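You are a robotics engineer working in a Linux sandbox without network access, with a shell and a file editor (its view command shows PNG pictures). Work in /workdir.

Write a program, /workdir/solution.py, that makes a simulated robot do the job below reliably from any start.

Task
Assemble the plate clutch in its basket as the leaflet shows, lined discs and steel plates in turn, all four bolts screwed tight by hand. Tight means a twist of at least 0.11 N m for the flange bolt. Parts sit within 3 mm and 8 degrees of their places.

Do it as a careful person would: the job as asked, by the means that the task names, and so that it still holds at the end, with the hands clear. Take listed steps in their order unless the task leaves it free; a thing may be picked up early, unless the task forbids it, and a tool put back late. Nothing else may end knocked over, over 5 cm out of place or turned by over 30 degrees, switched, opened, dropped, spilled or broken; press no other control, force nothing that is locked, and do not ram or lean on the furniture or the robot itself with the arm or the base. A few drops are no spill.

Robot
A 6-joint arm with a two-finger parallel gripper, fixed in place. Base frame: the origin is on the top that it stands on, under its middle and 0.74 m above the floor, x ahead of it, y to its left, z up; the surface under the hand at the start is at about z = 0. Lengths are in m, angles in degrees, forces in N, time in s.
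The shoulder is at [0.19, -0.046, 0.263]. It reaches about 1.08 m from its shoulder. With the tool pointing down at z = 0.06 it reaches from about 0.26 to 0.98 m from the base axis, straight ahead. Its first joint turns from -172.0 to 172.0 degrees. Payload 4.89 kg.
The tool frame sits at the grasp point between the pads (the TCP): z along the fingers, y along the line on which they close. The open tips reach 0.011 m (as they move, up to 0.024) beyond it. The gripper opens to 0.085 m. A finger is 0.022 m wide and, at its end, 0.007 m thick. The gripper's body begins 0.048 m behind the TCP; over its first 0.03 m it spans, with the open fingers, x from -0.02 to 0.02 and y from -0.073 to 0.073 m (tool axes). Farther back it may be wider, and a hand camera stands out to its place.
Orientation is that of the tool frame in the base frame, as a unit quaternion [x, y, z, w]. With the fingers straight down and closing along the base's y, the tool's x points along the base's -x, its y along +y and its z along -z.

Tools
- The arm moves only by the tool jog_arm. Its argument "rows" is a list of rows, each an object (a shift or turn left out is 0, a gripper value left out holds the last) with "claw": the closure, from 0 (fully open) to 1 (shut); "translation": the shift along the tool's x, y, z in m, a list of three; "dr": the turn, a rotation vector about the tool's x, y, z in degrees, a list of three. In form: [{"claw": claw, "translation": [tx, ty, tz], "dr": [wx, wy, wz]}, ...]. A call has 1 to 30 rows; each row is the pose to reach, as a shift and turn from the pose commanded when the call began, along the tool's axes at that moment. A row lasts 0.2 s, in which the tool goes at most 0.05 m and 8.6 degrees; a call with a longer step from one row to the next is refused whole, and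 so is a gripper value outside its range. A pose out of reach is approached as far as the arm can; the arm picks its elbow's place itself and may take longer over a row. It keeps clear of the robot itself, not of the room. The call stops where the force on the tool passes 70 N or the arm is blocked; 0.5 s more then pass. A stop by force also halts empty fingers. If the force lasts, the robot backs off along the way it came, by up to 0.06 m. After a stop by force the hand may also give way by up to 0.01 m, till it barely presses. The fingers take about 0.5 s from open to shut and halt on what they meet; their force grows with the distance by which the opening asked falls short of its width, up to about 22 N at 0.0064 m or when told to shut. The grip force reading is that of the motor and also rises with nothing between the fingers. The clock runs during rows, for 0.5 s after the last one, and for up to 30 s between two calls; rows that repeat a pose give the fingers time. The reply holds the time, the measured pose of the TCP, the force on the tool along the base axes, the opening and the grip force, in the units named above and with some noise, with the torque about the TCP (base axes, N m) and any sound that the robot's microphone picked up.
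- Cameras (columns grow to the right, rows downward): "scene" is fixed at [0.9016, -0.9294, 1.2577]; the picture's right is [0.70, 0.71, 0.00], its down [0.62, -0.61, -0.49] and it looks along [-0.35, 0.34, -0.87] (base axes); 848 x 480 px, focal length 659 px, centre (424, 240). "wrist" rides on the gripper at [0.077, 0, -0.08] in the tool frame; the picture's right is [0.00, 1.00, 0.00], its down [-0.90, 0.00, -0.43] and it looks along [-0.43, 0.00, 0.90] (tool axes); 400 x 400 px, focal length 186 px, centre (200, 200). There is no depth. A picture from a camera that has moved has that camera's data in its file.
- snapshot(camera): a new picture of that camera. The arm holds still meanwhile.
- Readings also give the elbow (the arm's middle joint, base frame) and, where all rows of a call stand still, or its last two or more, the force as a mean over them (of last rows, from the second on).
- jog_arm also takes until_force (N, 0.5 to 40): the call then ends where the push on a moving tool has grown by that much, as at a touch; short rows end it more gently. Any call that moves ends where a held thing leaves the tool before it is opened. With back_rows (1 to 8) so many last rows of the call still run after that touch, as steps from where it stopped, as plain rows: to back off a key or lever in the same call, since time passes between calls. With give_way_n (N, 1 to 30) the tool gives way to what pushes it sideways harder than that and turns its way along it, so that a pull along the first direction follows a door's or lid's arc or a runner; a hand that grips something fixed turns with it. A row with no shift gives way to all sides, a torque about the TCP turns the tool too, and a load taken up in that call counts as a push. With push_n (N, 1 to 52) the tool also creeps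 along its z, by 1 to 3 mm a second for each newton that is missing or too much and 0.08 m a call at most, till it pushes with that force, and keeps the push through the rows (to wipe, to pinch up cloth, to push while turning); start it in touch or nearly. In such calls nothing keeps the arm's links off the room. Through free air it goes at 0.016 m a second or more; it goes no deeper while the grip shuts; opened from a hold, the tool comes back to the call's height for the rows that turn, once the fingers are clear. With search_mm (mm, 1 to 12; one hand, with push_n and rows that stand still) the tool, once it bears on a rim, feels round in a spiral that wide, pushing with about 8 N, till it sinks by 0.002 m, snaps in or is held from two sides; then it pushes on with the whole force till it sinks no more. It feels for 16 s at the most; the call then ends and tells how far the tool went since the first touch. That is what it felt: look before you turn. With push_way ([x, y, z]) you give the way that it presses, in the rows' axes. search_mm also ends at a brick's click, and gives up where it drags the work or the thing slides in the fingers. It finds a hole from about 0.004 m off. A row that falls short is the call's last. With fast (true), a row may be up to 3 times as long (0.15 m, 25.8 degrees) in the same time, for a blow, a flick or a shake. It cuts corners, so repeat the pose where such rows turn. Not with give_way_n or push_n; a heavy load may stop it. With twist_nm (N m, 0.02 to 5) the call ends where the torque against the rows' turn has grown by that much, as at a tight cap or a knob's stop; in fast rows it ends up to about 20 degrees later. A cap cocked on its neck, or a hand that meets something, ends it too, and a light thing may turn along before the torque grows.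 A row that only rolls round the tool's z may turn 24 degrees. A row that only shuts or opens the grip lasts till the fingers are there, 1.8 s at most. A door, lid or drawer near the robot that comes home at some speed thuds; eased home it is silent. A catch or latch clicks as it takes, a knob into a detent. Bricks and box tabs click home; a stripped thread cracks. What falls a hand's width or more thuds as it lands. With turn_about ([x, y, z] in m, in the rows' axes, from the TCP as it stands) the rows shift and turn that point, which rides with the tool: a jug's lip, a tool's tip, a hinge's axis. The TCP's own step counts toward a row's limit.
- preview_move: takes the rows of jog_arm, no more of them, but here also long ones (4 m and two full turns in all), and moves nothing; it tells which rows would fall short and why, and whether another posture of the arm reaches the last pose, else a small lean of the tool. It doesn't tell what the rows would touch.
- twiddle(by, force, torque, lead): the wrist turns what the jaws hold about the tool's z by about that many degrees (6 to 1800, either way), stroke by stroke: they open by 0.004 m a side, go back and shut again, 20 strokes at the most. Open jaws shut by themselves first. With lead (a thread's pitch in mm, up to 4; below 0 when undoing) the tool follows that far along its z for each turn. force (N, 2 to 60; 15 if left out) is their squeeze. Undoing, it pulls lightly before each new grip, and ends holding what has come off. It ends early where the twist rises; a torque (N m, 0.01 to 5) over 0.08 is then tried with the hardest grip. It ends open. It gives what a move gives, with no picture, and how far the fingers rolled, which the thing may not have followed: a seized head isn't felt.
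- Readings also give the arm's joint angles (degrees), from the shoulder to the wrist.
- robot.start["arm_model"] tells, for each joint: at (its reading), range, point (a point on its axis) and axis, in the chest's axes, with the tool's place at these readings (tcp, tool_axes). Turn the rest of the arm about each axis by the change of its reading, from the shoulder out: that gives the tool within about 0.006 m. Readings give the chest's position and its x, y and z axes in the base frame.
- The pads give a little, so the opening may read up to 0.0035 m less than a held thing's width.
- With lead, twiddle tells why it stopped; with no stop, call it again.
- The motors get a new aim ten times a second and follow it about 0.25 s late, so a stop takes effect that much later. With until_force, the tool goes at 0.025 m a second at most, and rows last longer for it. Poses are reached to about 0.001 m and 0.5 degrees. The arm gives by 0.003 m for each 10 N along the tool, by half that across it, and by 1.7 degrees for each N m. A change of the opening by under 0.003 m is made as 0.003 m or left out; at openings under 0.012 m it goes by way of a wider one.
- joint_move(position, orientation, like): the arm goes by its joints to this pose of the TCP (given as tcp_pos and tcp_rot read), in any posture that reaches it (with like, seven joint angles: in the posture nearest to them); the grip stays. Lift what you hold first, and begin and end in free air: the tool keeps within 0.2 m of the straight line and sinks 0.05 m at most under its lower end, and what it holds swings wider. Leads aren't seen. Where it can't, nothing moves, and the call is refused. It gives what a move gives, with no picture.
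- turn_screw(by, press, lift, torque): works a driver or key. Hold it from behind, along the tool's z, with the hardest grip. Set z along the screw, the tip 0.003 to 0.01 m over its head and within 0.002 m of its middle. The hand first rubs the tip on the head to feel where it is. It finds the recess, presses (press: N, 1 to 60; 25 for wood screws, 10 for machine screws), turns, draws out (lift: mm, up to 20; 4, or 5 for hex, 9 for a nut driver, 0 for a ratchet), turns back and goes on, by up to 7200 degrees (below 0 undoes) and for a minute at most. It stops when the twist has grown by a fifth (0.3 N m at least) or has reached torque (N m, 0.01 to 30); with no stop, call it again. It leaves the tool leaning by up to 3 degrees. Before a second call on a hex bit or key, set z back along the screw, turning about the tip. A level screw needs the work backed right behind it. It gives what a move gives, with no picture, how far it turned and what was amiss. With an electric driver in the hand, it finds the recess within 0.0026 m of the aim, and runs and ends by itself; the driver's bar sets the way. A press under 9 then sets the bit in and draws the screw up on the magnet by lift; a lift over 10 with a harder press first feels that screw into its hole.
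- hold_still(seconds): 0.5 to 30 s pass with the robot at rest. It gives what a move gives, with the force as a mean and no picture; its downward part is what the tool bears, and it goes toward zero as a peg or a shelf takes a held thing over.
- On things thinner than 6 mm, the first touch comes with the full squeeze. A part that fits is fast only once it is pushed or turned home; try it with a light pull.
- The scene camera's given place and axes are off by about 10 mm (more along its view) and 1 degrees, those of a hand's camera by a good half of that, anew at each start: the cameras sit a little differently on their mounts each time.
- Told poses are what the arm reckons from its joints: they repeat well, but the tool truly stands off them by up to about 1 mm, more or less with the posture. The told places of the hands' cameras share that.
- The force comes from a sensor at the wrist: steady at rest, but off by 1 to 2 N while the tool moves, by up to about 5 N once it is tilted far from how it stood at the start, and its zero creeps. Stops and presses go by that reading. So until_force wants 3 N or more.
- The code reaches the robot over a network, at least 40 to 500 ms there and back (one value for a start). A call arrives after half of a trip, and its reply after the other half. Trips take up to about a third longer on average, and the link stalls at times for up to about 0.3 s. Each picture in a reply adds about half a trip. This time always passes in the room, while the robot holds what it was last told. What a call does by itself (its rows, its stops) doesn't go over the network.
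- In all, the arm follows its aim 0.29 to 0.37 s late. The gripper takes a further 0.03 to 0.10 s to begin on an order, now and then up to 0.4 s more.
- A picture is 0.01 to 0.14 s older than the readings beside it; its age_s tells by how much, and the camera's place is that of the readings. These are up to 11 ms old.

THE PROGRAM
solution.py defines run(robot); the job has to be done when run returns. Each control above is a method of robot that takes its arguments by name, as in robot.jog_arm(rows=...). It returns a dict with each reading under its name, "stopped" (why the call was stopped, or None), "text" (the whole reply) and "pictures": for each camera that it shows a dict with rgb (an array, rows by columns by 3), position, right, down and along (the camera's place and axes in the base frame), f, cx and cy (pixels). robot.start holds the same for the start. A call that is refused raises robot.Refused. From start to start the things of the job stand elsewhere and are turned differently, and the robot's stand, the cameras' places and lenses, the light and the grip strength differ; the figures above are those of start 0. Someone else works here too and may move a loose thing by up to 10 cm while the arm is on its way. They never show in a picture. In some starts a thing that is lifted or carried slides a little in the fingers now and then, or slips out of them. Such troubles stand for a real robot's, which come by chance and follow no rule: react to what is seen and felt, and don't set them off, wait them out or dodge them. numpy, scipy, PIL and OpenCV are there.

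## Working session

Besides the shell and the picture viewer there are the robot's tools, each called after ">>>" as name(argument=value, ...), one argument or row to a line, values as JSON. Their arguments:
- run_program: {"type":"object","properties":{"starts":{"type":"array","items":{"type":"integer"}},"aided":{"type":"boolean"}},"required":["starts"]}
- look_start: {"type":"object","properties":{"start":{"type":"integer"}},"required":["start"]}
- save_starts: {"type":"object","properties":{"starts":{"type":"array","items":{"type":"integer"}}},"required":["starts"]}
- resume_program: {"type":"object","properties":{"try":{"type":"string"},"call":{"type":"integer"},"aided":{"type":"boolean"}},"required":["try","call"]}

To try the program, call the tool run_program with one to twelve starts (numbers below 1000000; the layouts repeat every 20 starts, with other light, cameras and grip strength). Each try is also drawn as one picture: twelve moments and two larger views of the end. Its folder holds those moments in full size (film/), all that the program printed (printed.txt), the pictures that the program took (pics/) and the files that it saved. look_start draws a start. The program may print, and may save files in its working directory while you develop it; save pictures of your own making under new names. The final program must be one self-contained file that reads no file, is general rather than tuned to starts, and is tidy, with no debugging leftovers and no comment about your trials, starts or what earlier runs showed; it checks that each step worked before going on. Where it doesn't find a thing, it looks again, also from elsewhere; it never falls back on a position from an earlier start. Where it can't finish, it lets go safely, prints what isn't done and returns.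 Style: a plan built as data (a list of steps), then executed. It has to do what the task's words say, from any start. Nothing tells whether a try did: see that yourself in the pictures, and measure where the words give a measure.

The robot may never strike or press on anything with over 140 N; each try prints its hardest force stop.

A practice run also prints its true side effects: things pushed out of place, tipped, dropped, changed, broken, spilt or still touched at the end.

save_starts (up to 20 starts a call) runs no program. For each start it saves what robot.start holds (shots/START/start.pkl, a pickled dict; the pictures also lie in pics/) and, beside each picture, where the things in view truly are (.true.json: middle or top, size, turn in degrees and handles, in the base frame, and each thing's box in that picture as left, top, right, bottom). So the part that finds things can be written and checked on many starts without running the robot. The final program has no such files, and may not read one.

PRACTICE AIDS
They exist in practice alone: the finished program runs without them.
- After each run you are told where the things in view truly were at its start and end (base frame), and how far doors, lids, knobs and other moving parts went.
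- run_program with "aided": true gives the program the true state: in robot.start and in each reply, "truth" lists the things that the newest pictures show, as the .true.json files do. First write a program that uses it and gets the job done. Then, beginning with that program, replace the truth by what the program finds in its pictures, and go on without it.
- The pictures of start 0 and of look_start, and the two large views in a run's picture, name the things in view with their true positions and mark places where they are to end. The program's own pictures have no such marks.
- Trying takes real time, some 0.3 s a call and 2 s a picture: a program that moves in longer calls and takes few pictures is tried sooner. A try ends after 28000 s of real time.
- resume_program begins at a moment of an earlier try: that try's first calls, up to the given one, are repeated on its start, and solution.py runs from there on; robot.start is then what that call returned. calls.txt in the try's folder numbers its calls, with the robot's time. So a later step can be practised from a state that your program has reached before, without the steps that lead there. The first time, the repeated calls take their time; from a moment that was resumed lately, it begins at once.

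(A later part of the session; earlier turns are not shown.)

View /workdir/v/s0a.png

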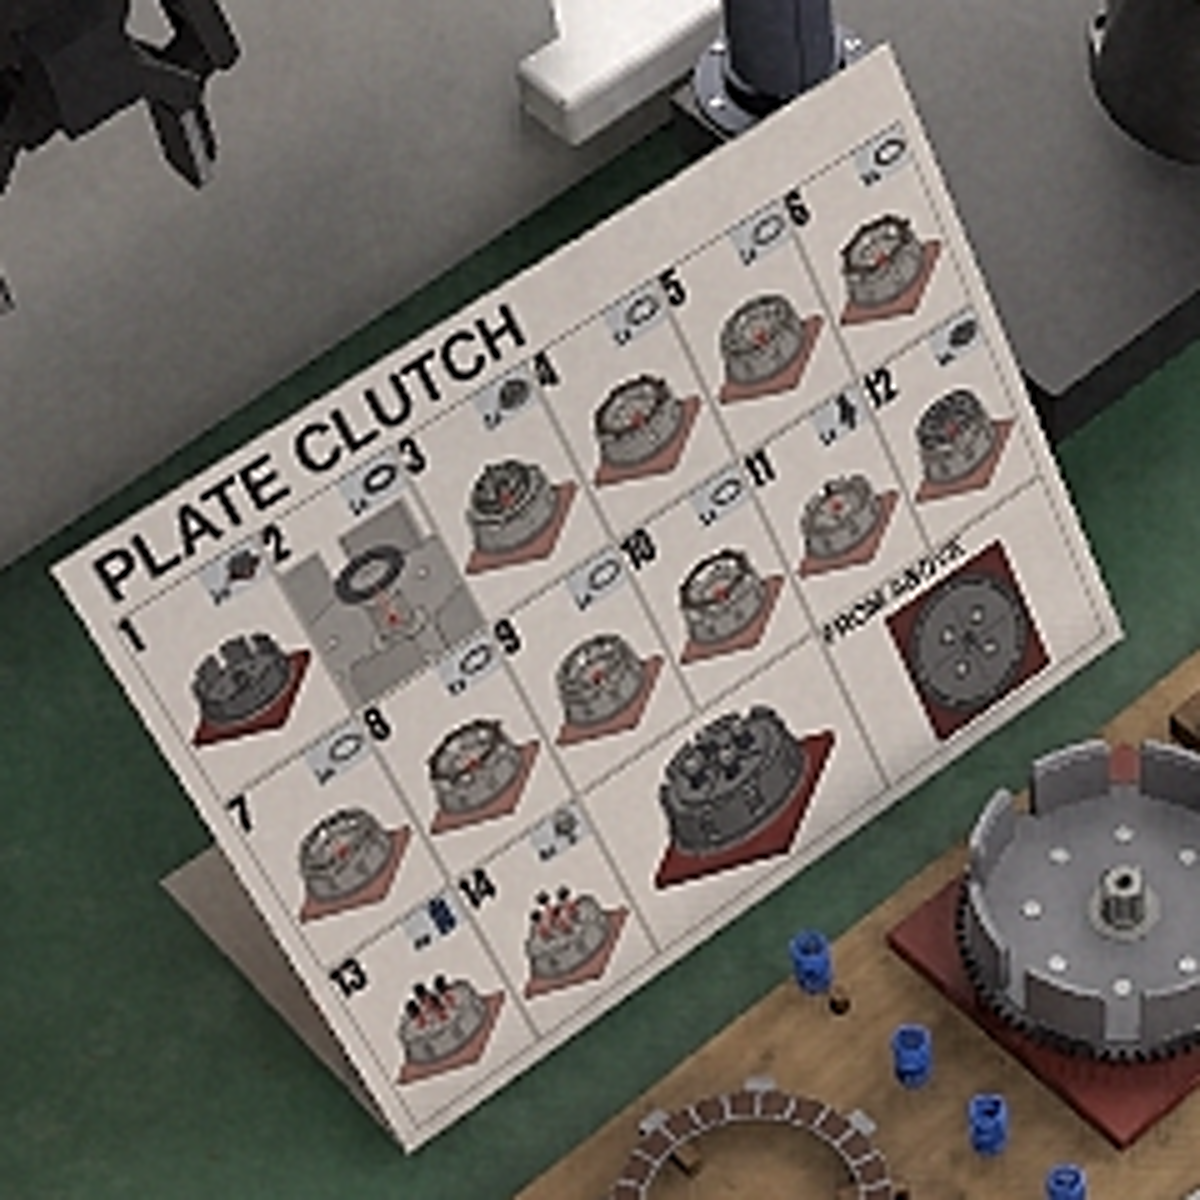

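View /workdir/v/s0b.png

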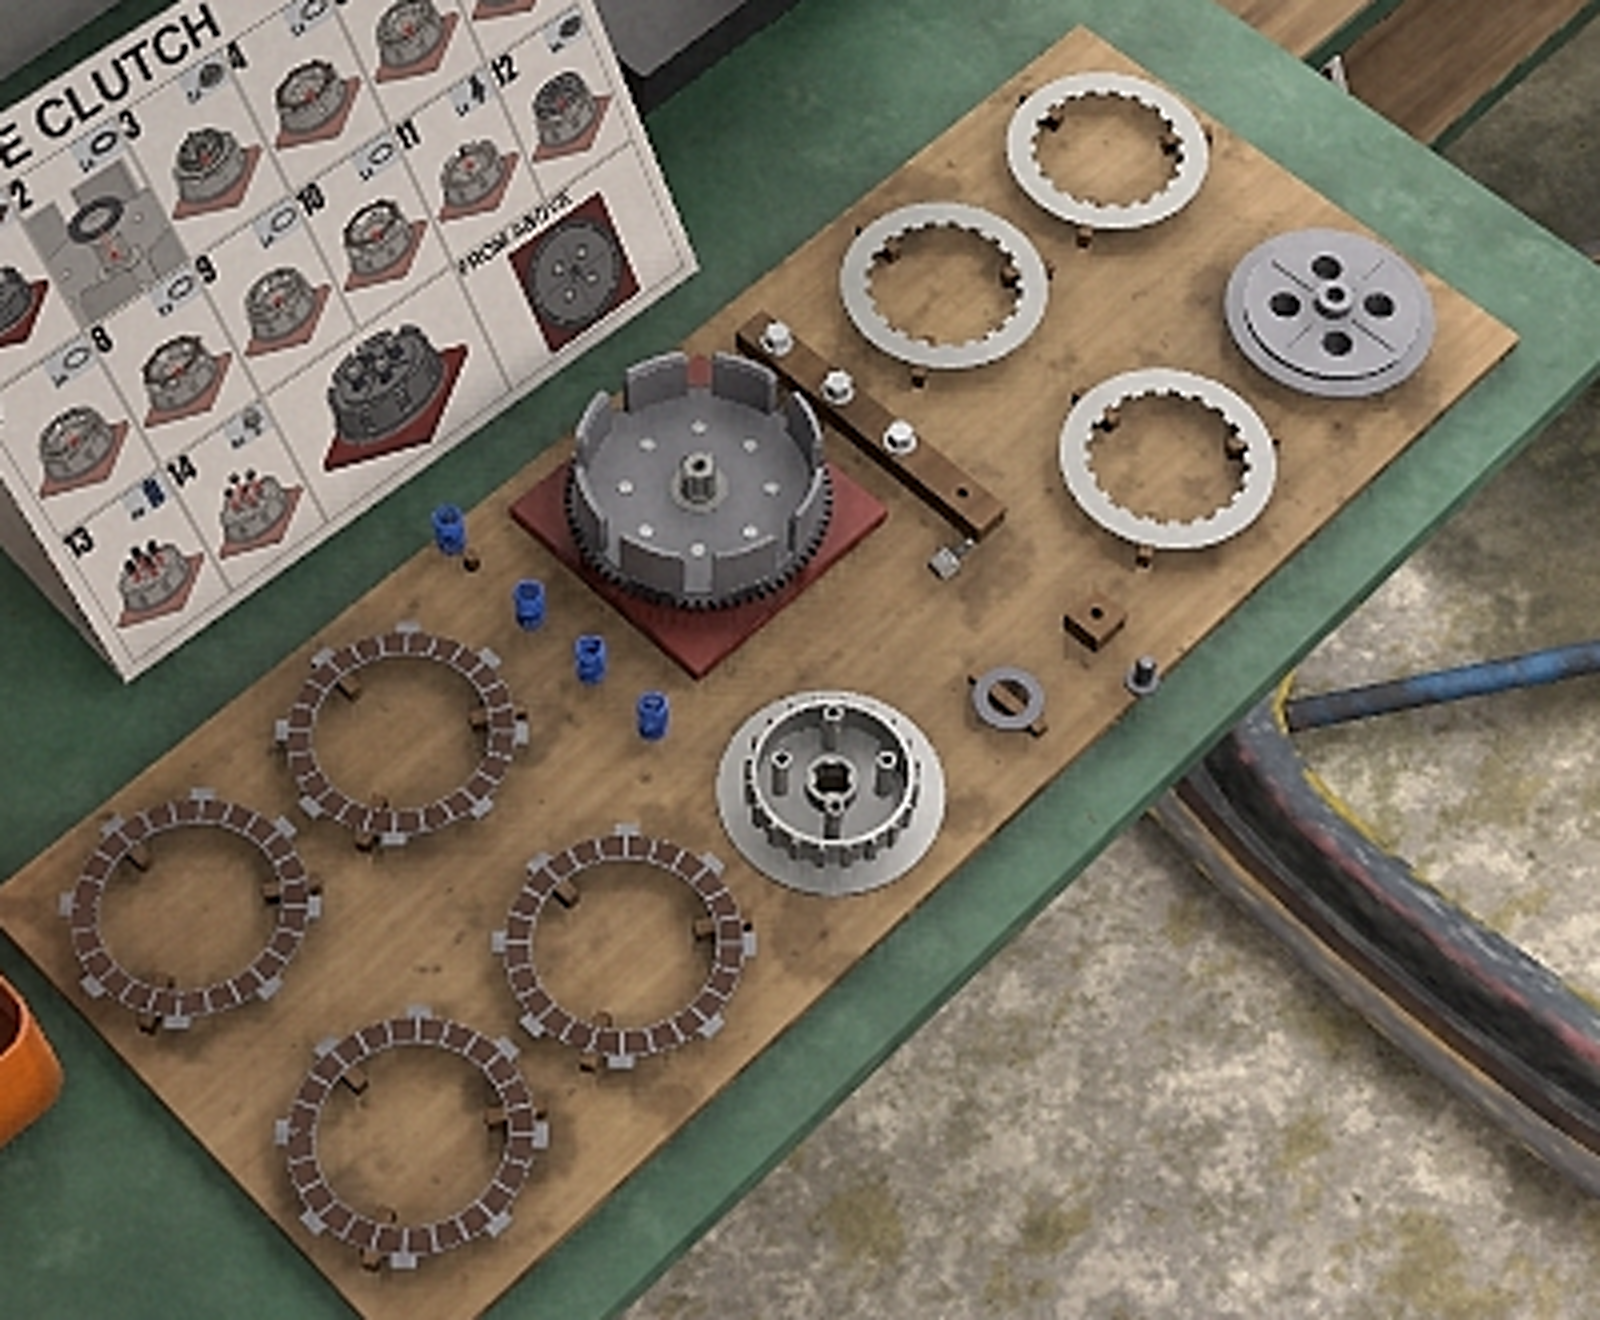

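View /workdir/v/all0.png

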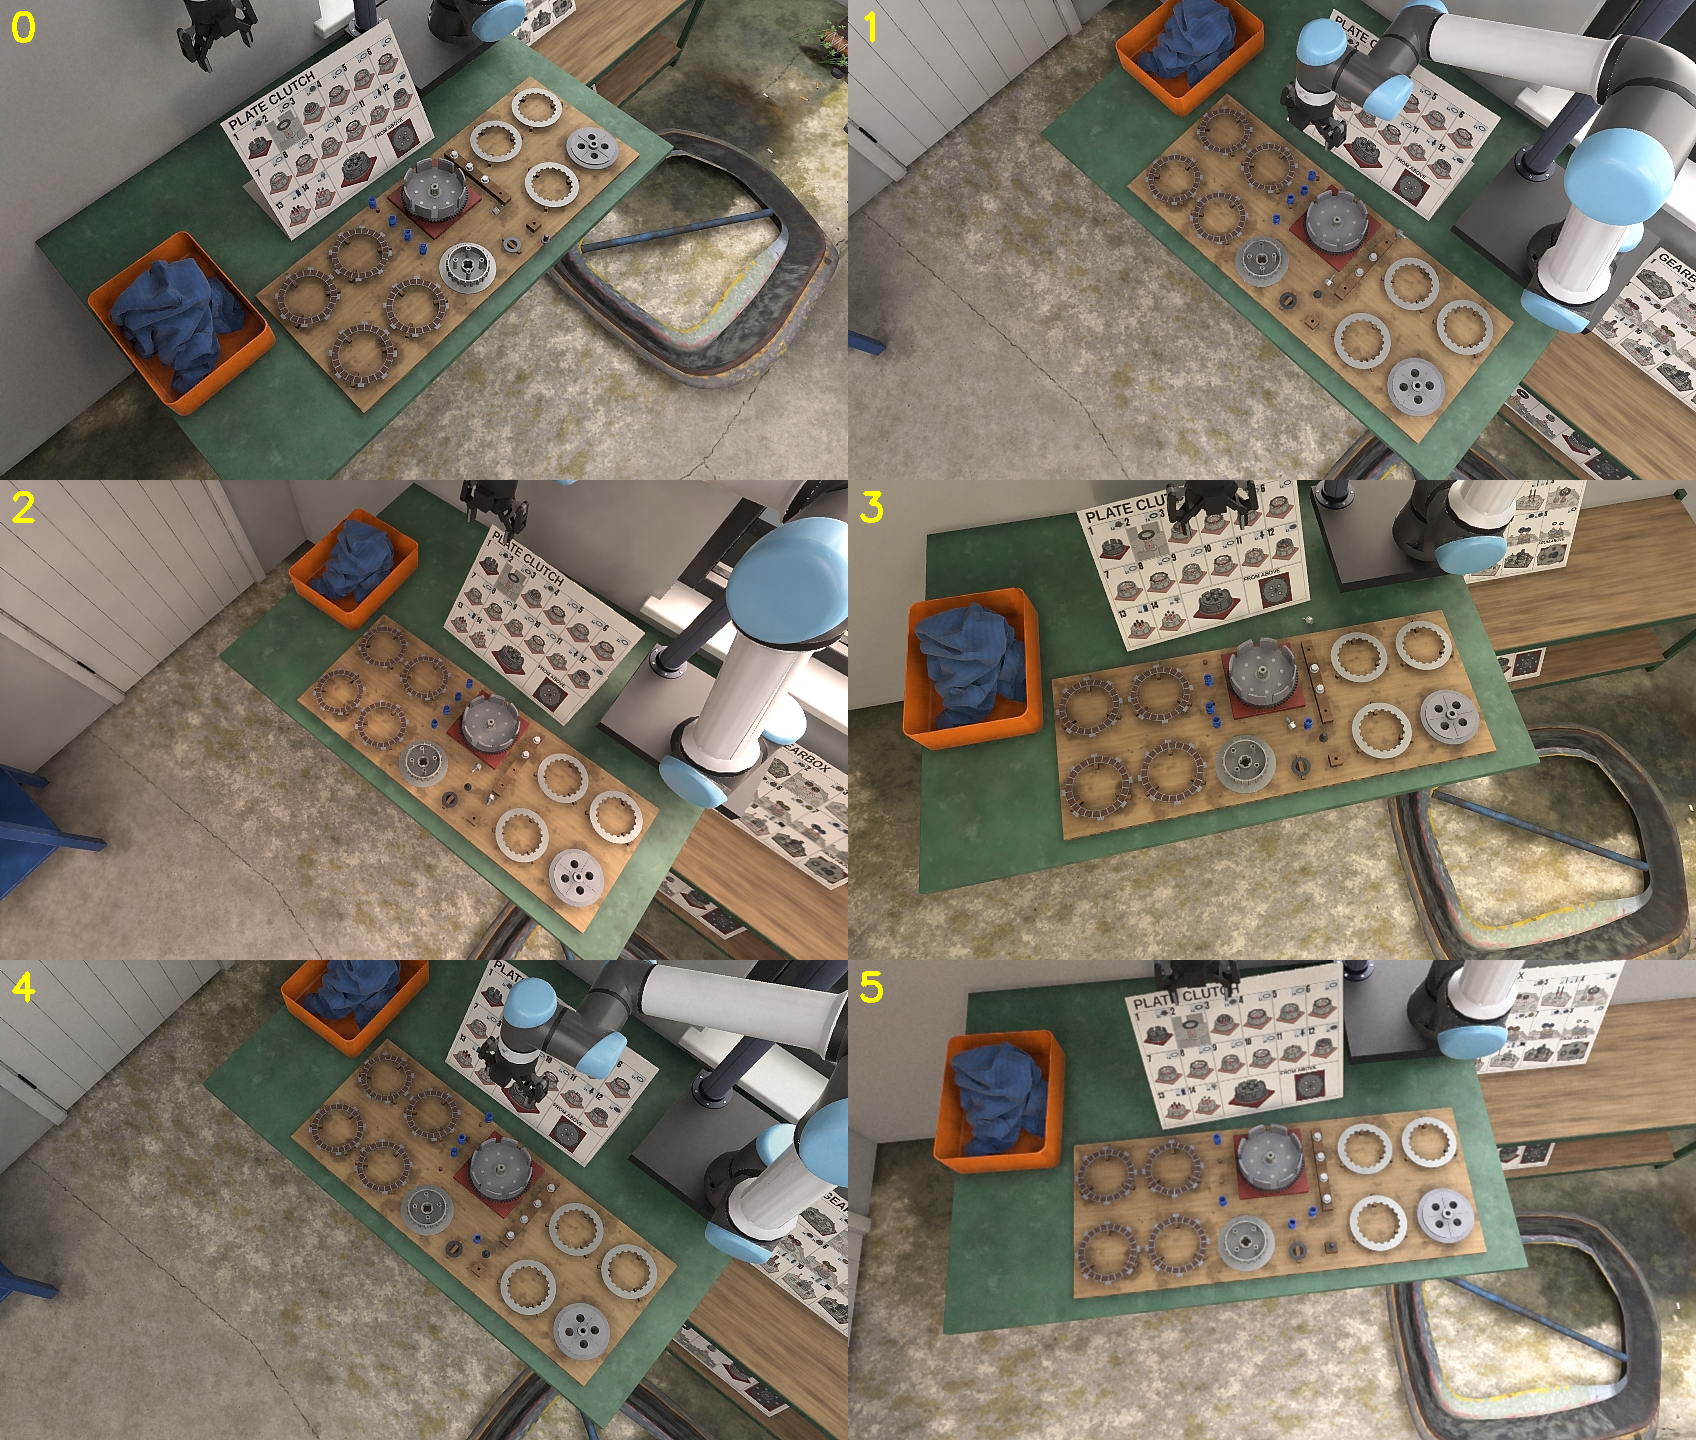

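View /workdir/v/all6.png

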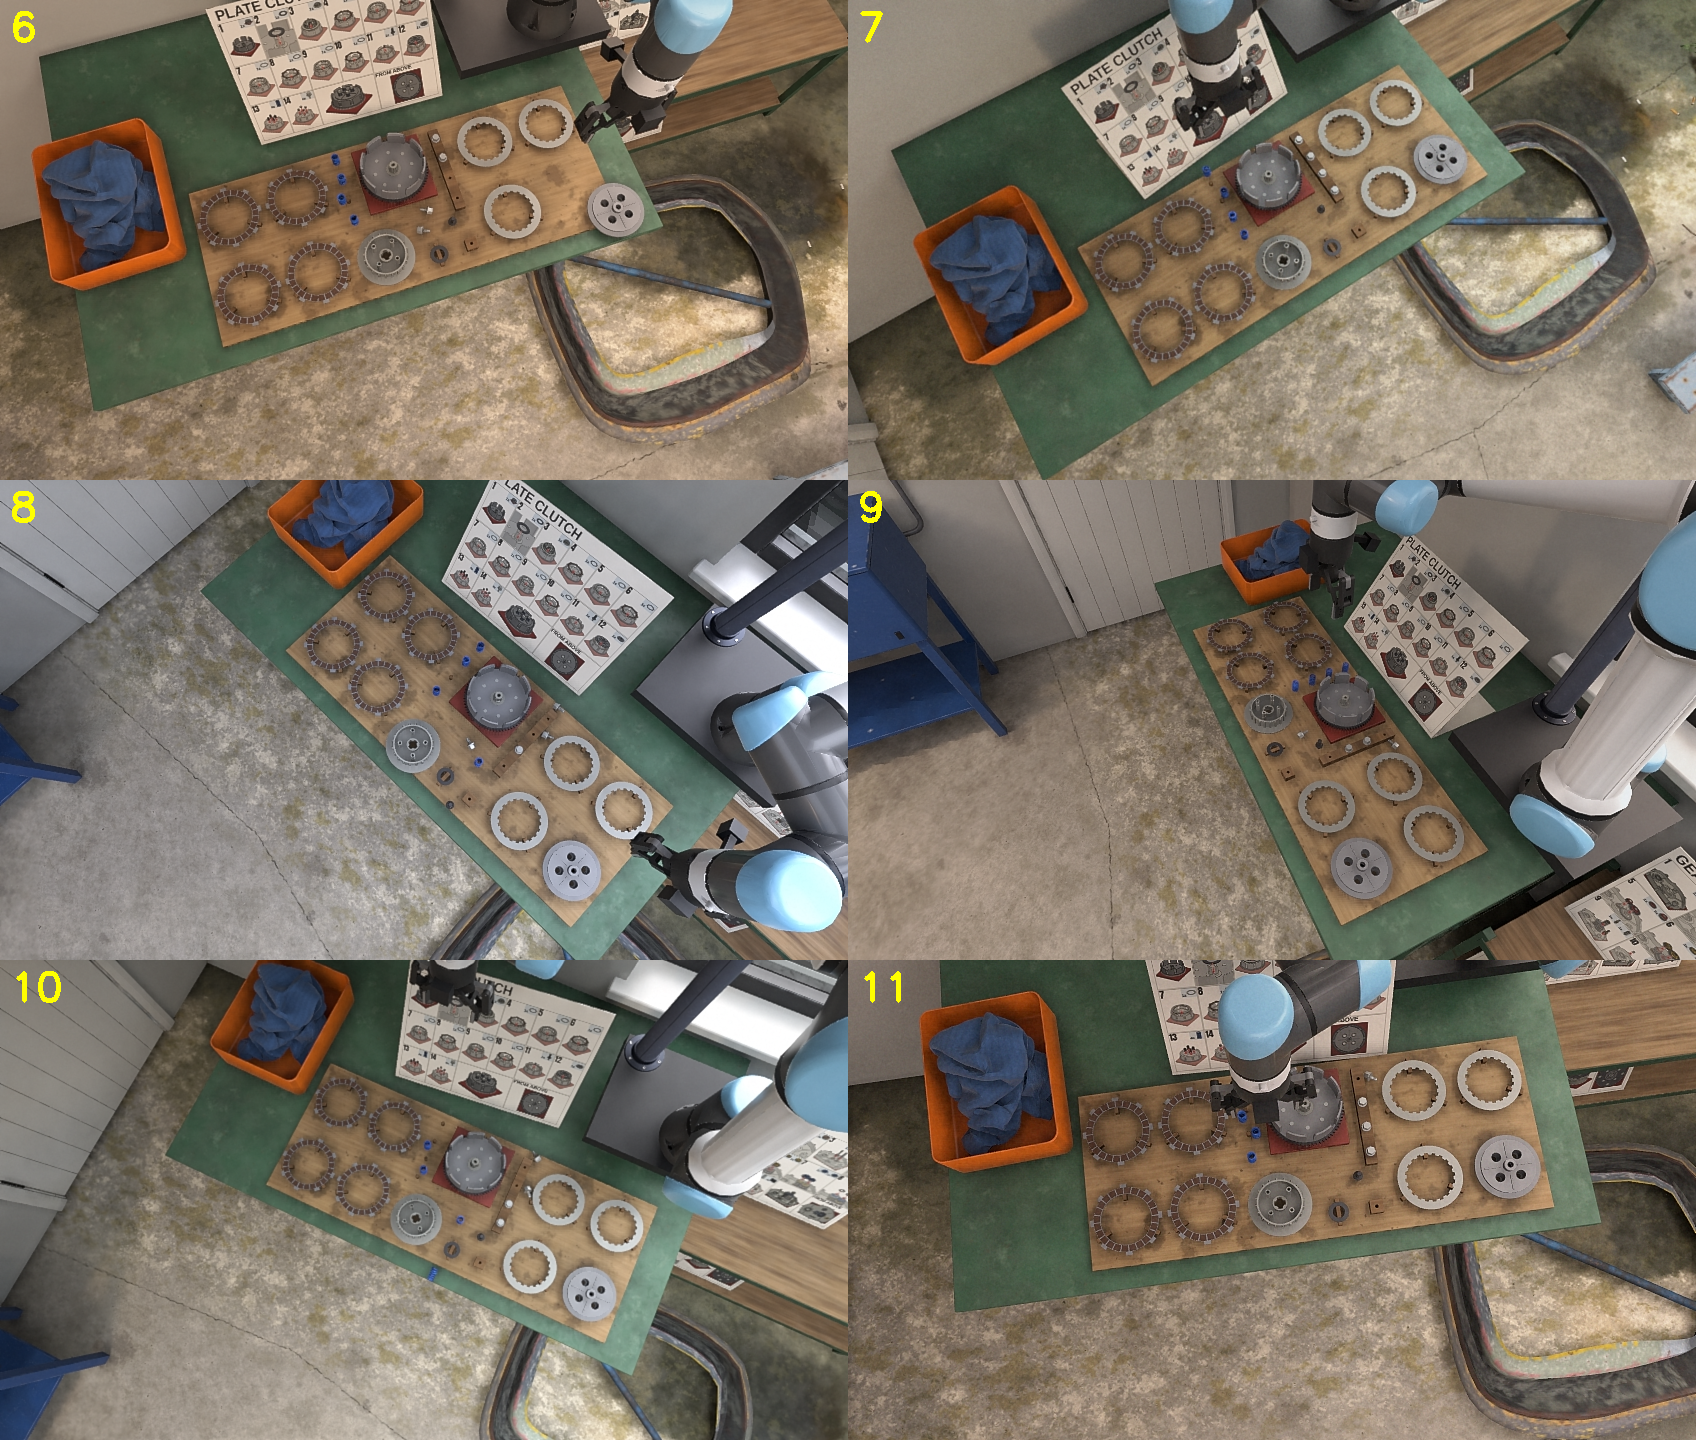

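View /workdir/v/all12.png

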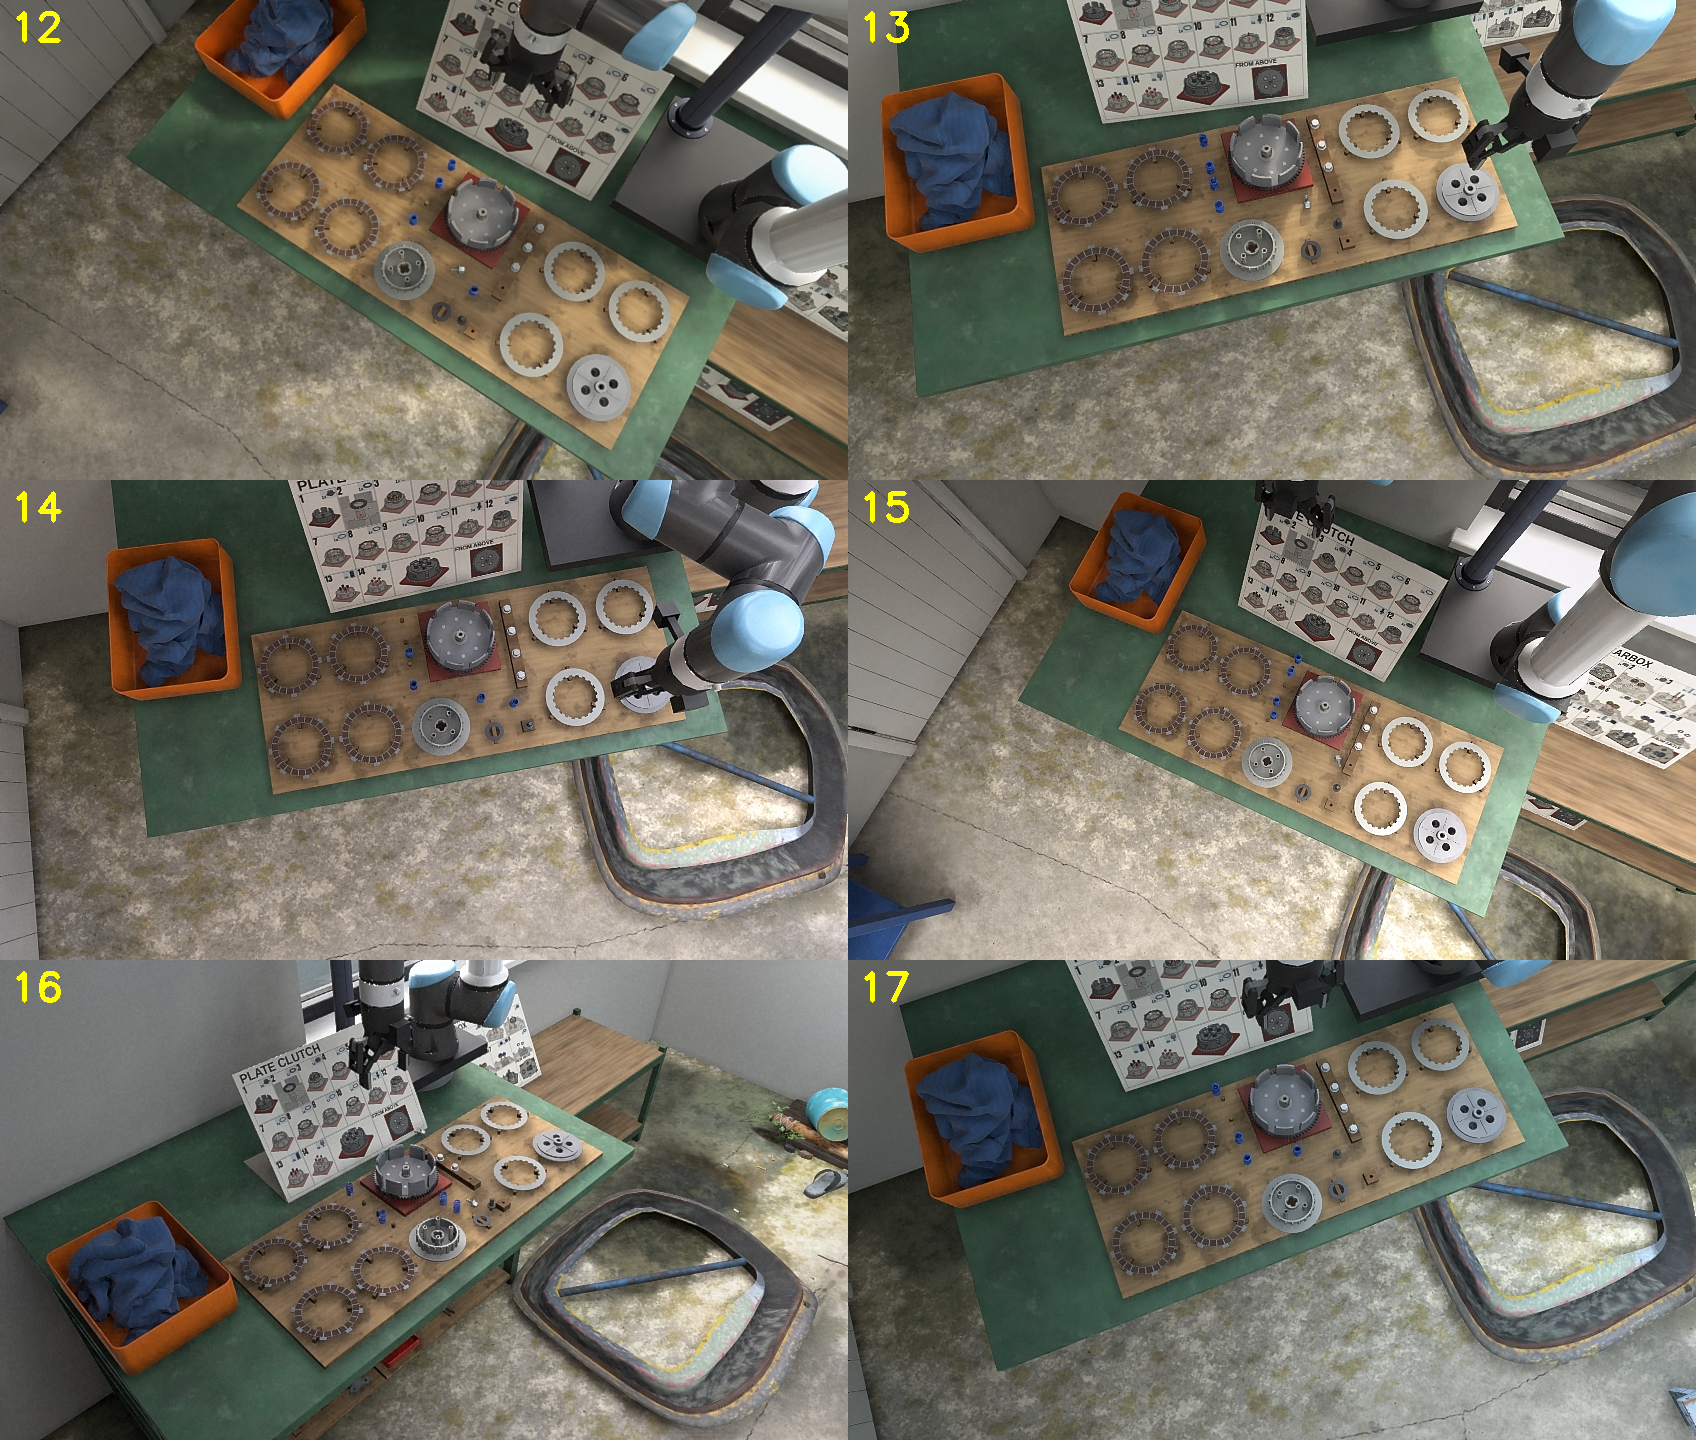

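```bash
cd /workdir; python3 -c "
import json,numpy as np
for i in range(20):
    T={}
    for c in ('scene','wrist'):
        for t in json.load(open(f'shots/{i}/pics/000_{c}.true.json'))['things']:
            T[(t['name'],tuple(t['centre']))]=t
    T=list(T.values())
    cov=[t for t in T if t['name']=='spring cover'][0]
    print('--',i,'cover',cov['centre'],cov['yaw'], set(t['name'] for t in T)-{'centre washer','splined centre','lined disc','toothed steel plate','push piece','spring cover','blue spring','flange bolt'})
    a=np.radians(cov['yaw']-90); R=np.array([[np.cos(a),np.sin(a)],[-np.sin(a),np.cos(a)]])
    for t in sorted(T,key=lambda t:t['name']):
        p=R@(np.array(t['centre'][:2])-cov['centre'][:2])+[0.507,-0.01]
        if t['name'] in('push piece','blue spring','flange bolt') or (i<2) or t['yaw']!=cov['yaw']:
            print('   ',t['name'][:9],p.round(3),t['centre'][2],t['yaw'],t['tilt'],t['foot_top_z'])
"
```

```text
-- 0 cover [0.507, -0.01, 0.027] 90.0 set()
    blue spri [ 0.424 -0.475] 0.027 90.0 0 [0.012, 0.042]
    blue spri [ 0.376 -0.475] 0.027 90.0 0 [0.012, 0.042]
    blue spri [ 0.328 -0.475] 0.027 90.0 0 [0.012, 0.042]
    blue spri [ 0.262 -0.474] 0.027 -6.0 0 [0.012, 0.042]
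    centre wa [ 0.547 -0.33 ] 0.021 90.0 0 [0.02, 0.022]
    flange bo [ 0.466 -0.286] 0.022 -96.0 100 [0.01, 0.033]
    lined dis [ 0.337 -0.576] 0.026 90.0 0 [0.024, 0.027]
    lined dis [ 0.337 -0.72 ] 0.026 90.0 0 [0.024, 0.027]
    lined dis [ 0.507 -0.576] 0.026 90.0 0 [0.024, 0.027]
    lined dis [ 0.507 -0.72 ] 0.026 90.0 0 [0.024, 0.027]
    push piec [ 0.591 -0.274] 0.03 -41.0 0 [0.012, 0.047]
    splined c [ 0.517 -0.435] 0.032 90.0 0 [0.012, 0.052]
    spring co [ 0.507 -0.01 ] 0.027 90.0 0 [0.012, 0.041]
    toothed s [ 0.337 -0.154] 0.025 90.0 0 [0.024, 0.026]
    toothed s [ 0.337 -0.01 ] 0.025 90.0 0 [0.024, 0.026]
    toothed s [ 0.507 -0.154] 0.025 90.0 0 [0.024, 0.026]
-- 1 cover [0.457, -0.06, 0.027] 90.0 set()
    blue spri [ 0.424 -0.475] 0.027 90.0 0 [0.012, 0.042]
    blue spri [ 0.366 -0.484] 0.027 -163.0 0 [0.012, 0.042]
    blue spri [ 0.328 -0.475] 0.027 90.0 0 [0.012, 0.042]
    blue spri [ 0.288 -0.487] 0.027 143.0 0 [0.012, 0.042]
    centre wa [ 0.547 -0.33 ] 0.021 90.0 0 [0.02, 0.022]
    flange bo [ 0.449 -0.293] 0.022 -62.0 106 [0.006, 0.037]
    lined dis [ 0.337 -0.576] 0.026 90.0 0 [0.024, 0.027]
    lined dis [ 0.337 -0.72 ] 0.026 90.0 0 [0.024, 0.027]
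    lined dis [ 0.507 -0.576] 0.026 90.0 0 [0.024, 0.027]
    lined dis [ 0.507 -0.72 ] 0.026 90.0 0 [0.024, 0.027]
    push piec [ 0.495 -0.291] 0.03 142.0 0 [0.012, 0.047]
    splined c [ 0.517 -0.435] 0.032 90.0 0 [0.012, 0.052]
    spring co [ 0.507 -0.01 ] 0.027 90.0 0 [0.012, 0.041]
    toothed s [ 0.337 -0.154] 0.025 90.0 0 [0.024, 0.026]
    toothed s [ 0.337 -0.01 ] 0.025 90.0 0 [0.024, 0.026]
    toothed s [ 0.507 -0.154] 0.025 90.0 0 [0.024, 0.026]
-- 2 cover [0.457, -0.06, 0.027] 90.0 set()
    blue spri [ 0.424 -0.475] 0.027 90.0 0 [0.012, 0.042]
    blue spri [ 0.376 -0.475] 0.027 90.0 0 [0.012, 0.042]
    blue spri [ 0.328 -0.475] 0.027 90.0 0 [0.012, 0.042]
    blue spri [ 0.28  -0.475] 0.027 90.0 0 [0.012, 0.042]
    flange bo [ 0.489 -0.257] 0.022 -168.0 100 [0.01, 0.033]
    push piec [ 0.498 -0.315] 0.03 19.0 0 [0.012, 0.047]
-- 3 cover [0.457, -0.06, 0.027] 90.0 set()
    blue spri [ 0.424 -0.475] 0.027 90.0 0 [0.012, 0.042]
    blue spri [ 0.464 -0.296] 0.027 90.0 0 [0.012, 0.042]
    blue spri [ 0.328 -0.475] 0.027 90.0 0 [0.012, 0.042]
    blue spri [ 0.391 -0.483] 0.027 -45.0 0 [0.012, 0.042]
    flange bo [ 0.453 -0.331] 0.022 26.0 100 [0.01, 0.033]
    push piec [ 0.5   -0.273] 0.03 -86.0 0 [0.012, 0.047]
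-- 4 cover [0.507, -0.06, 0.027] 90.0 set()
    blue spri [ 0.498 -0.305] 0.027 22.0 0 [0.012, 0.042]
    blue spri [ 0.376 -0.475] 0.027 90.0 0 [0.012, 0.042]
    blue spri [ 0.34  -0.483] 0.027 122.0 0 [0.012, 0.042]
    blue spri [ 0.258 -0.47 ] 0.027 -27.0 0 [0.012, 0.042]
    flange bo [ 0.444 -0.255] 0.026 90.0 0 [0.013, 0.039]
    push piec [ 0.511 -0.269] 0.03 -9.0 0 [0.012, 0.047]
-- 5 cover [0.507, -0.06, 0.027] 90.0 set()
    blue spri [ 0.424 -0.475] 0.027 90.0 0 [0.012, 0.042]
    blue spri [ 0.468 -0.289] 0.027 -160.0 0 [0.012, 0.042]
    blue spri [ 0.49  -0.335] 0.027 -64.0 0 [0.012, 0.042]
    blue spri [ 0.28  -0.475] 0.027 90.0 0 [0.012, 0.042]
    flange bo [ 0.444 -0.255] 0.026 90.0 0 [0.013, 0.039]
    push piec [ 0.547 -0.26 ] 0.032 90.0 0 [0.014, 0.049]
-- 6 cover [0.521, 0.005, 0.027] 91.0 set()
    blue spri [ 0.351 -0.537] 0.027 90.0 0 [0.012, 0.042]
    blue spri [ 0.299 -0.549] 0.027 -71.0 0 [0.012, 0.042]
    blue spri [ 0.255 -0.536] 0.027 90.0 0 [0.012, 0.042]
    blue spri [ 0.207 -0.535] 0.027 90.0 0 [0.012, 0.042]
    centre wa [ 0.476 -0.395] 0.021 90.0 0 [0.02, 0.022]
    flange bo [ 0.418 -0.409] 0.022 -118.0 100 [0.01, 0.033]
    lined dis [ 0.262 -0.637] 0.026 90.0 0 [0.024, 0.027]
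    lined dis [ 0.26  -0.781] 0.026 90.0 0 [0.024, 0.027]
    lined dis [ 0.432 -0.64 ] 0.026 90.0 0 [0.024, 0.027]
    lined dis [ 0.429 -0.784] 0.026 90.0 0 [0.024, 0.027]
    push piec [ 0.42  -0.346] 0.03 60.0 0 [0.012, 0.047]
    splined c [ 0.444 -0.499] 0.032 90.0 0 [0.012, 0.052]
    toothed s [ 0.269 -0.215] 0.025 90.0 0 [0.024, 0.026]
    toothed s [ 0.272 -0.071] 0.025 90.0 0 [0.024, 0.026]
    toothed s [ 0.439 -0.218] 0.025 90.0 0 [0.024, 0.026]
-- 7 cover [0.507, -0.06, 0.027] 90.0 set()
    blue spri [ 0.424 -0.475] 0.027 90.0 0 [0.012, 0.042]
    blue spri [ 0.376 -0.475] 0.027 90.0 0 [0.012, 0.042]
    blue spri [ 0.318 -0.462] 0.027 11.0 0 [0.012, 0.042]
    blue spri [ 0.253 -0.469] 0.027 92.0 0 [0.012, 0.042]
    flange bo [ 0.444 -0.255] 0.026 90.0 0 [0.013, 0.039]
    push piec [ 0.464 -0.304] 0.03 -92.0 0 [0.012, 0.047]
-- 8 cover [0.507, -0.06, 0.027] 90.0 set()
    blue spri [ 0.424 -0.475] 0.027 90.0 0 [0.012, 0.042]
    blue spri [ 0.476 -0.3  ] 0.027 -51.0 0 [0.012, 0.042]
    blue spri [ 0.328 -0.475] 0.027 90.0 0 [0.012, 0.042]
    blue spri [ 0.28  -0.475] 0.027 90.0 0 [0.012, 0.042]
    flange bo [ 0.458 -0.342] 0.022 74.0 100 [0.01, 0.033]
    push piec [ 0.585 -0.281] 0.03 62.0 0 [0.012, 0.047]
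    splined c [ 0.547 -0.428] 0.032 180.0 0 [0.012, 0.052]
-- 9 cover [0.457, -0.06, 0.027] 90.0 set()
    blue spri [ 0.424 -0.475] 0.027 90.0 0 [0.012, 0.042]
    blue spri [ 0.376 -0.475] 0.027 90.0 0 [0.012, 0.042]
    blue spri [ 0.328 -0.475] 0.027 90.0 0 [0.012, 0.042]
    blue spri [ 0.28  -0.475] 0.027 90.0 0 [0.012, 0.042]
    flange bo [ 0.469 -0.341] 0.022 6.0 100 [0.01, 0.033]
    push piec [ 0.451 -0.294] 0.03 -86.0 0 [0.012, 0.047]
-- 10 cover [0.457, -0.06, 0.027] 90.0 set()
    blue spri [ 0.477 -0.341] 0.027 122.0 0 [0.012, 0.042]
    blue spri [ 0.616 -0.347] 0.008 -89.0 90 [-0.003, 0.019]
    blue spri [ 0.347 -0.485] 0.027 -133.0 0 [0.012, 0.042]
    blue spri [ 0.405 -0.468] 0.027 142.0 0 [0.012, 0.042]
    flange bo [ 0.444 -0.255] 0.026 90.0 0 [0.013, 0.039]
    push piec [ 0.493 -0.282] 0.03 -21.0 0 [0.012, 0.047]
-- 11 cover [0.507, -0.01, 0.027] 90.0 set()
    blue spri [ 0.424 -0.475] 0.027 90.0 0 [0.012, 0.042]
    blue spri [ 0.378 -0.461] 0.027 23.0 0 [0.012, 0.042]
    blue spri [ 0.343 -0.483] 0.027 -25.0 0 [0.012, 0.042]
    blue spri [ 0.28  -0.475] 0.027 90.0 0 [0.012, 0.042]
    flange bo [ 0.444 -0.255] 0.026 90.0 0 [0.013, 0.039]
    push piec [ 0.486 -0.285] 0.03 -81.0 0 [0.012, 0.047]
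-- 12 cover [0.457, -0.06, 0.027] 90.0 set()
    blue spri [ 0.48  -0.299] 0.027 92.0 0 [0.012, 0.042]
    blue spri [ 0.423 -0.476] 0.027 -123.0 0 [0.012, 0.042]
    blue spri [ 0.328 -0.475] 0.027 90.0 0 [0.012, 0.042]
    blue spri [ 0.28  -0.475] 0.027 90.0 0 [0.012, 0.042]
    flange bo [ 0.46  -0.348] 0.022 124.0 100 [0.01, 0.033]
    push piec [ 0.541 -0.288] 0.03 -14.0 0 [0.012, 0.047]
-- 13 cover [0.507, -0.01, 0.027] 90.0 set()
    blue spri [ 0.424 -0.475] 0.027 90.0 0 [0.012, 0.042]
    blue spri [ 0.376 -0.475] 0.027 90.0 0 [0.012, 0.042]
    blue spri [ 0.341 -0.475] 0.027 81.0 0 [0.012, 0.042]
    blue spri [ 0.28  -0.475] 0.027 90.0 0 [0.012, 0.042]
    flange bo [ 0.452 -0.312] 0.022 -9.0 100 [0.01, 0.033]
    push piec [ 0.511 -0.269] 0.03 -61.0 0 [0.012, 0.047]
-- 14 cover [0.407, -0.06, 0.027] 90.0 set()
    blue spri [ 0.424 -0.475] 0.027 90.0 0 [0.012, 0.042]
    blue spri [ 0.497 -0.28 ] 0.027 -45.0 0 [0.012, 0.042]
    blue spri [ 0.355 -0.472] 0.027 105.0 0 [0.012, 0.042]
    blue spri [ 0.475 -0.344] 0.027 -110.0 0 [0.012, 0.042]
    flange bo [ 0.444 -0.255] 0.026 90.0 0 [0.013, 0.039]
    push piec [ 0.547 -0.26 ] 0.032 90.0 0 [0.014, 0.049]
-- 15 cover [0.507, -0.01, 0.027] 90.0 set()
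    blue spri [ 0.409 -0.467] 0.027 -117.0 0 [0.012, 0.042]
    blue spri [ 0.376 -0.475] 0.027 90.0 0 [0.012, 0.042]
    blue spri [ 0.256 -0.471] 0.027 150.0 0 [0.012, 0.042]
    blue spri [ 0.294 -0.474] 0.027 10.0 0 [0.012, 0.042]
    flange bo [ 0.447 -0.284] 0.022 -141.0 100 [0.01, 0.033]
    push piec [ 0.506 -0.263] 0.03 173.0 0 [0.012, 0.047]
-- 16 cover [0.507, -0.01, 0.027] 90.0 set()
    blue spri [ 0.395 -0.481] 0.027 -102.0 0 [0.012, 0.042]
    blue spri [ 0.485 -0.343] 0.027 171.0 0 [0.012, 0.042]
    blue spri [ 0.447 -0.346] 0.027 165.0 0 [0.012, 0.042]
    blue spri [ 0.28  -0.475] 0.027 90.0 0 [0.012, 0.042]
    flange bo [ 0.495 -0.306] 0.022 -44.0 106 [0.006, 0.037]
    push piec [ 0.535 -0.286] 0.03 -165.0 0 [0.012, 0.047]
-- 17 cover [0.407, -0.06, 0.027] 90.0 set()
    blue spri [ 0.424 -0.475] 0.027 90.0 0 [0.012, 0.042]
    blue spri [ 0.376 -0.475] 0.027 90.0 0 [0.012, 0.042]
    blue spri [ 0.261 -0.482] 0.027 -24.0 0 [0.012, 0.042]
    blue spri [ 0.444 -0.376] 0.027 -80.0 0 [0.012, 0.042]
    flange bo [ 0.444 -0.255] 0.026 90.0 0 [0.013, 0.039]
    push piec [ 0.48  -0.305] 0.03 -70.0 0 [0.012, 0.047]
    splined c [ 0.537 -0.425] 0.032 -3.0 0 [0.012, 0.052]
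-- 18 cover [0.507, -0.01, 0.027] 90.0 set()
    blue spri [ 0.473 -0.334] 0.027 88.0 0 [0.012, 0.042]
    blue spri [ 0.376 -0.475] 0.027 90.0 0 [0.012, 0.042]
    blue spri [ 0.328 -0.475] 0.027 90.0 0 [0.012, 0.042]
    blue spri [ 0.28  -0.475] 0.027 90.0 0 [0.012, 0.042]
    flange bo [ 0.444 -0.255] 0.026 90.0 0 [0.013, 0.039]
    push piec [ 0.516 -0.283] 0.03 80.0 0 [0.012, 0.047]
-- 19 cover [0.407, -0.06, 0.027] 90.0 set()
    blue spri [ 0.424 -0.475] 0.027 90.0 0 [0.012, 0.042]
    blue spri [ 0.477 -0.293] 0.027 147.0 0 [0.012, 0.042]
    blue spri [ 0.387 -0.469] 0.027 32.0 0 [0.012, 0.042]
    blue spri [ 0.28  -0.475] 0.027 90.0 0 [0.012, 0.042]
    flange bo [ 0.473 -0.346] 0.022 100.0 100 [0.01, 0.033]
    push piec [ 0.498 -0.257] 0.03 -110.0 0 [0.012, 0.047]
```

```bash
cd /workdir; mkdir -p dev; cat > dev/base0.py <<'EOF'
import numpy as np, pickle, time, os
from scipy.spatial.transform import Rotation as Rot

def down(yaw=0.0, tilt=0.0):
    """yaw 0: camera toward -x"""
    return Rot.from_euler('z', yaw, degrees=True) * Rot.from_quat([0, 1, 0, 0]) * Rot.from_euler('y', tilt, degrees=True)

class Arm:
    def __init__(s, robot):
        s.r = robot; s.last = robot.start
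        s.p = np.array(robot.start['tcp_pos'], float); s.R = Rot.from_quat(robot.start['tcp_rot'])
        s.shots = []
    def note(s, r):
        s.last = r
        return r
    def sync(s):
        s.p = np.array(s.last['tcp_pos'], float); s.R = Rot.from_quat(s.last['tcp_rot'])
    def go(s, p=None, R=None, claw=None, step=0.045, astep=8.0, hold=0, **kw):
        p = s.p.copy() if p is None else np.array(p, float); R = s.R if R is None else R
        while True:
            d = s.R.inv().apply(p - s.p); w = (s.R.inv() * R).as_rotvec(degrees=True)
            n = max(1, int(np.ceil(max(np.linalg.norm(d) / step, np.linalg.norm(w) / astep))))
            m = min(n, 30 - hold)
            rows = [dict(translation=list(d * k / n), dr=list(w * k / n)) for k in range(1, m + 1)]
            if m == n: rows += [dict(rows[-1]) for _ in range(hold)]
            if claw is not None:
                for q in rows: q['claw'] = claw
            r = s.note(s.r.jog_arm(rows=rows, **kw))
            if r['stopped']:
                s.sync(); return r
            s.p = s.p + s.R.apply(d * m / n); s.R = s.R * Rot.from_rotvec(w * m / n, degrees=True)
            if m == n: return r
    def snap(s, name, cam='wrist'):
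        r = s.note(s.r.snapshot(camera=cam))
        pic = dict(r['pictures'][cam]); pic['tcp_pos'] = r['tcp_pos']; pic['tcp_rot'] = r['tcp_rot']; pic['width'] = r['width']; pic['truth'] = r.get('truth')
        pickle.dump(pic, open(name + '.pkl', 'wb'))
        return pic
    def cam_at(s, target, dist, yaw, tilt=25.5):
        """put the wrist camera dist from target, looking at it"""
        R = down(yaw, tilt)
        along = R.apply([-0.43, 0, 0.903])
        return np.array(target) - along * dist - R.apply([0.077, 0, -0.08]), R
def show(r, tag=''):
    print(tag, 't', r['time'], 'p', r['tcp_pos'], 'q', r['tcp_rot'], 'F', r['ft_force'], 'T', r['wrist_torque'], 'w', r['width'], 'g', r['grasp_force'], 'stop', r['stopped'])
EOF
cat dev/base0.py > solution.py; cat >> solution.py <<'EOF'
def run(robot):
    print(os.getcwd(), os.listdir('.'), os.path.exists('/workdir/dev'))
    print(robot.start.get('truth'))
    a = Arm(robot)
    r = a.go([0.2, -0.55, 0.38]); print(r['text']); print(r.keys(), r['pictures'].keys())
    r = a.go([0.45, -0.4, 0.30], down(0)); show(r); print(a.p)
    a.snap('over'); a.snap('overs', 'scene')
    def look(name, t, dist, yaw, tilt):
        p, R = a.cam_at(t, dist, yaw, tilt)
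        a.go([a.p[0], a.p[1], max(a.p[2], 0.15)])
        a.go([p[0], p[1], max(p[2], 0.15)], R)
        r = a.go(p, R, hold=2); show(r, name); print(p, r['joint angles'])
        a.snap(name)
    look('basket0', [0.347, -0.365, 0.04], 0.19, 90, 25.5)
    look('basket1', [0.347, -0.365, 0.04], 0.17, 90, 0)
    look('hub0', [0.517, -0.435, 0.04], 0.16, 90, 25.5)
    look('hub1', [0.517, -0.435, 0.04], 0.15, 90, 0)
    look('disc0', [0.507, -0.576, 0.026], 0.15, 90, 25.5)
    look('disc1', [0.507, -0.576, 0.026], 0.14, 90, 0)
    look('washer0', [0.547, -0.30, 0.02], 0.14, 90, 25.5)
    look('washer1', [0.547, -0.30, 0.02], 0.14, 90, 0)
    look('plate0', [0.507, -0.154, 0.026], 0.15, 90, 25.5)
    look('plate1', [0.507, -0.154, 0.026], 0.14, 90, 0)
    look('cover0', [0.507, -0.01, 0.03], 0.15, 90, 25.5)
    look('cover1', [0.507, -0.01, 0.03], 0.15, 90, 0)
    look('bolt0', [0.44, -0.27, 0.02], 0.15, 90, 25.5)
    look('bolt1', [0.44, -0.27, 0.02], 0.15, 90, 0)
    a.go([0.45, -0.4, 0.25], down(90))
    a.go([0.45, -0.4, 0.25], down(170))
    for k, y in enumerate((-0.52, -0.42, -0.32)):
        for j, (x, z) in enumerate(((0.15, 0.16), (0.19, 0.07))):
            p, R = a.cam_at([x, y, z], 0.2, 170, -20)
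            r = a.go(p, R, hold=2, until_force=8) if 0 else a.go(p, R, hold=2); show(r, 'leaf'); print(r['joint angles'])
            a.snap(f'leaf{k}{j}')
EOF
```

```text
(no output)
```

```bash
cd /workdir; python3 -c "
import pickle,numpy as np
def ray(c,u,v):
    return c['along']+c['right']*(u-c['cx'])/c['f']+c['down']*(v-c['cy'])/c['f']
def hit(c,u,v,z):
    d=ray(c,u,v); return c['position']+d*(z-c['position'][2])/d[2]
c=pickle.load(open('shots/0/start.pkl','rb'))['pictures']['scene']
for p in [(292,240),(435,137),(242,186)]: print(hit(c,*p,0))
for z in (0.2,0.22,0.25,0.27):
    print(z,hit(c,221,124,z),hit(c,387,19,z))
for p in [(256,294),(363,412),(640,155),(530,76)]: print(hit(c,*p,0.012))
for p in [(388,198),(434,238),(482,198)]: print(hit(c,*p,0.022))
print(hit(c,434.5,186,0.055))
"
```

```text
[ 0.19844668 -0.63956746  0.        ]
[ 0.21898629 -0.2169775   0.        ]
[ 0.00739907 -0.63113456  0.        ]
0.2 [-0.00280571 -0.61677553  0.2       ] [ 0.01482232 -0.16976438  0.2       ]
0.22 [ 0.01429566 -0.62268693  0.22      ] [ 0.03159036 -0.1841283   0.22      ]
0.25 [ 0.03994771 -0.63155404  0.25      ] [ 0.05674242 -0.20567417  0.25      ]
0.27 [ 0.05704907 -0.63746544  0.27      ] [ 0.07351045 -0.22003808  0.27      ]
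[ 0.25258804 -0.77648174  0.012     ]
[ 0.58973666 -0.78299123  0.012     ]
[0.59908553 0.07878162 0.012     ]
[0.25773268 0.08261055 0.012     ]
[ 0.27756459 -0.42476847  0.022     ]
[ 0.42174959 -0.42440629  0.022     ]
[ 0.42479231 -0.27599186  0.022     ]
[ 0.34308636 -0.34447441  0.055     ]
```

```bash
cd /workdir; sed -i 's/0.347, -0.365/0.347, -0.35/' solution.py
```

```text
(no output)
```

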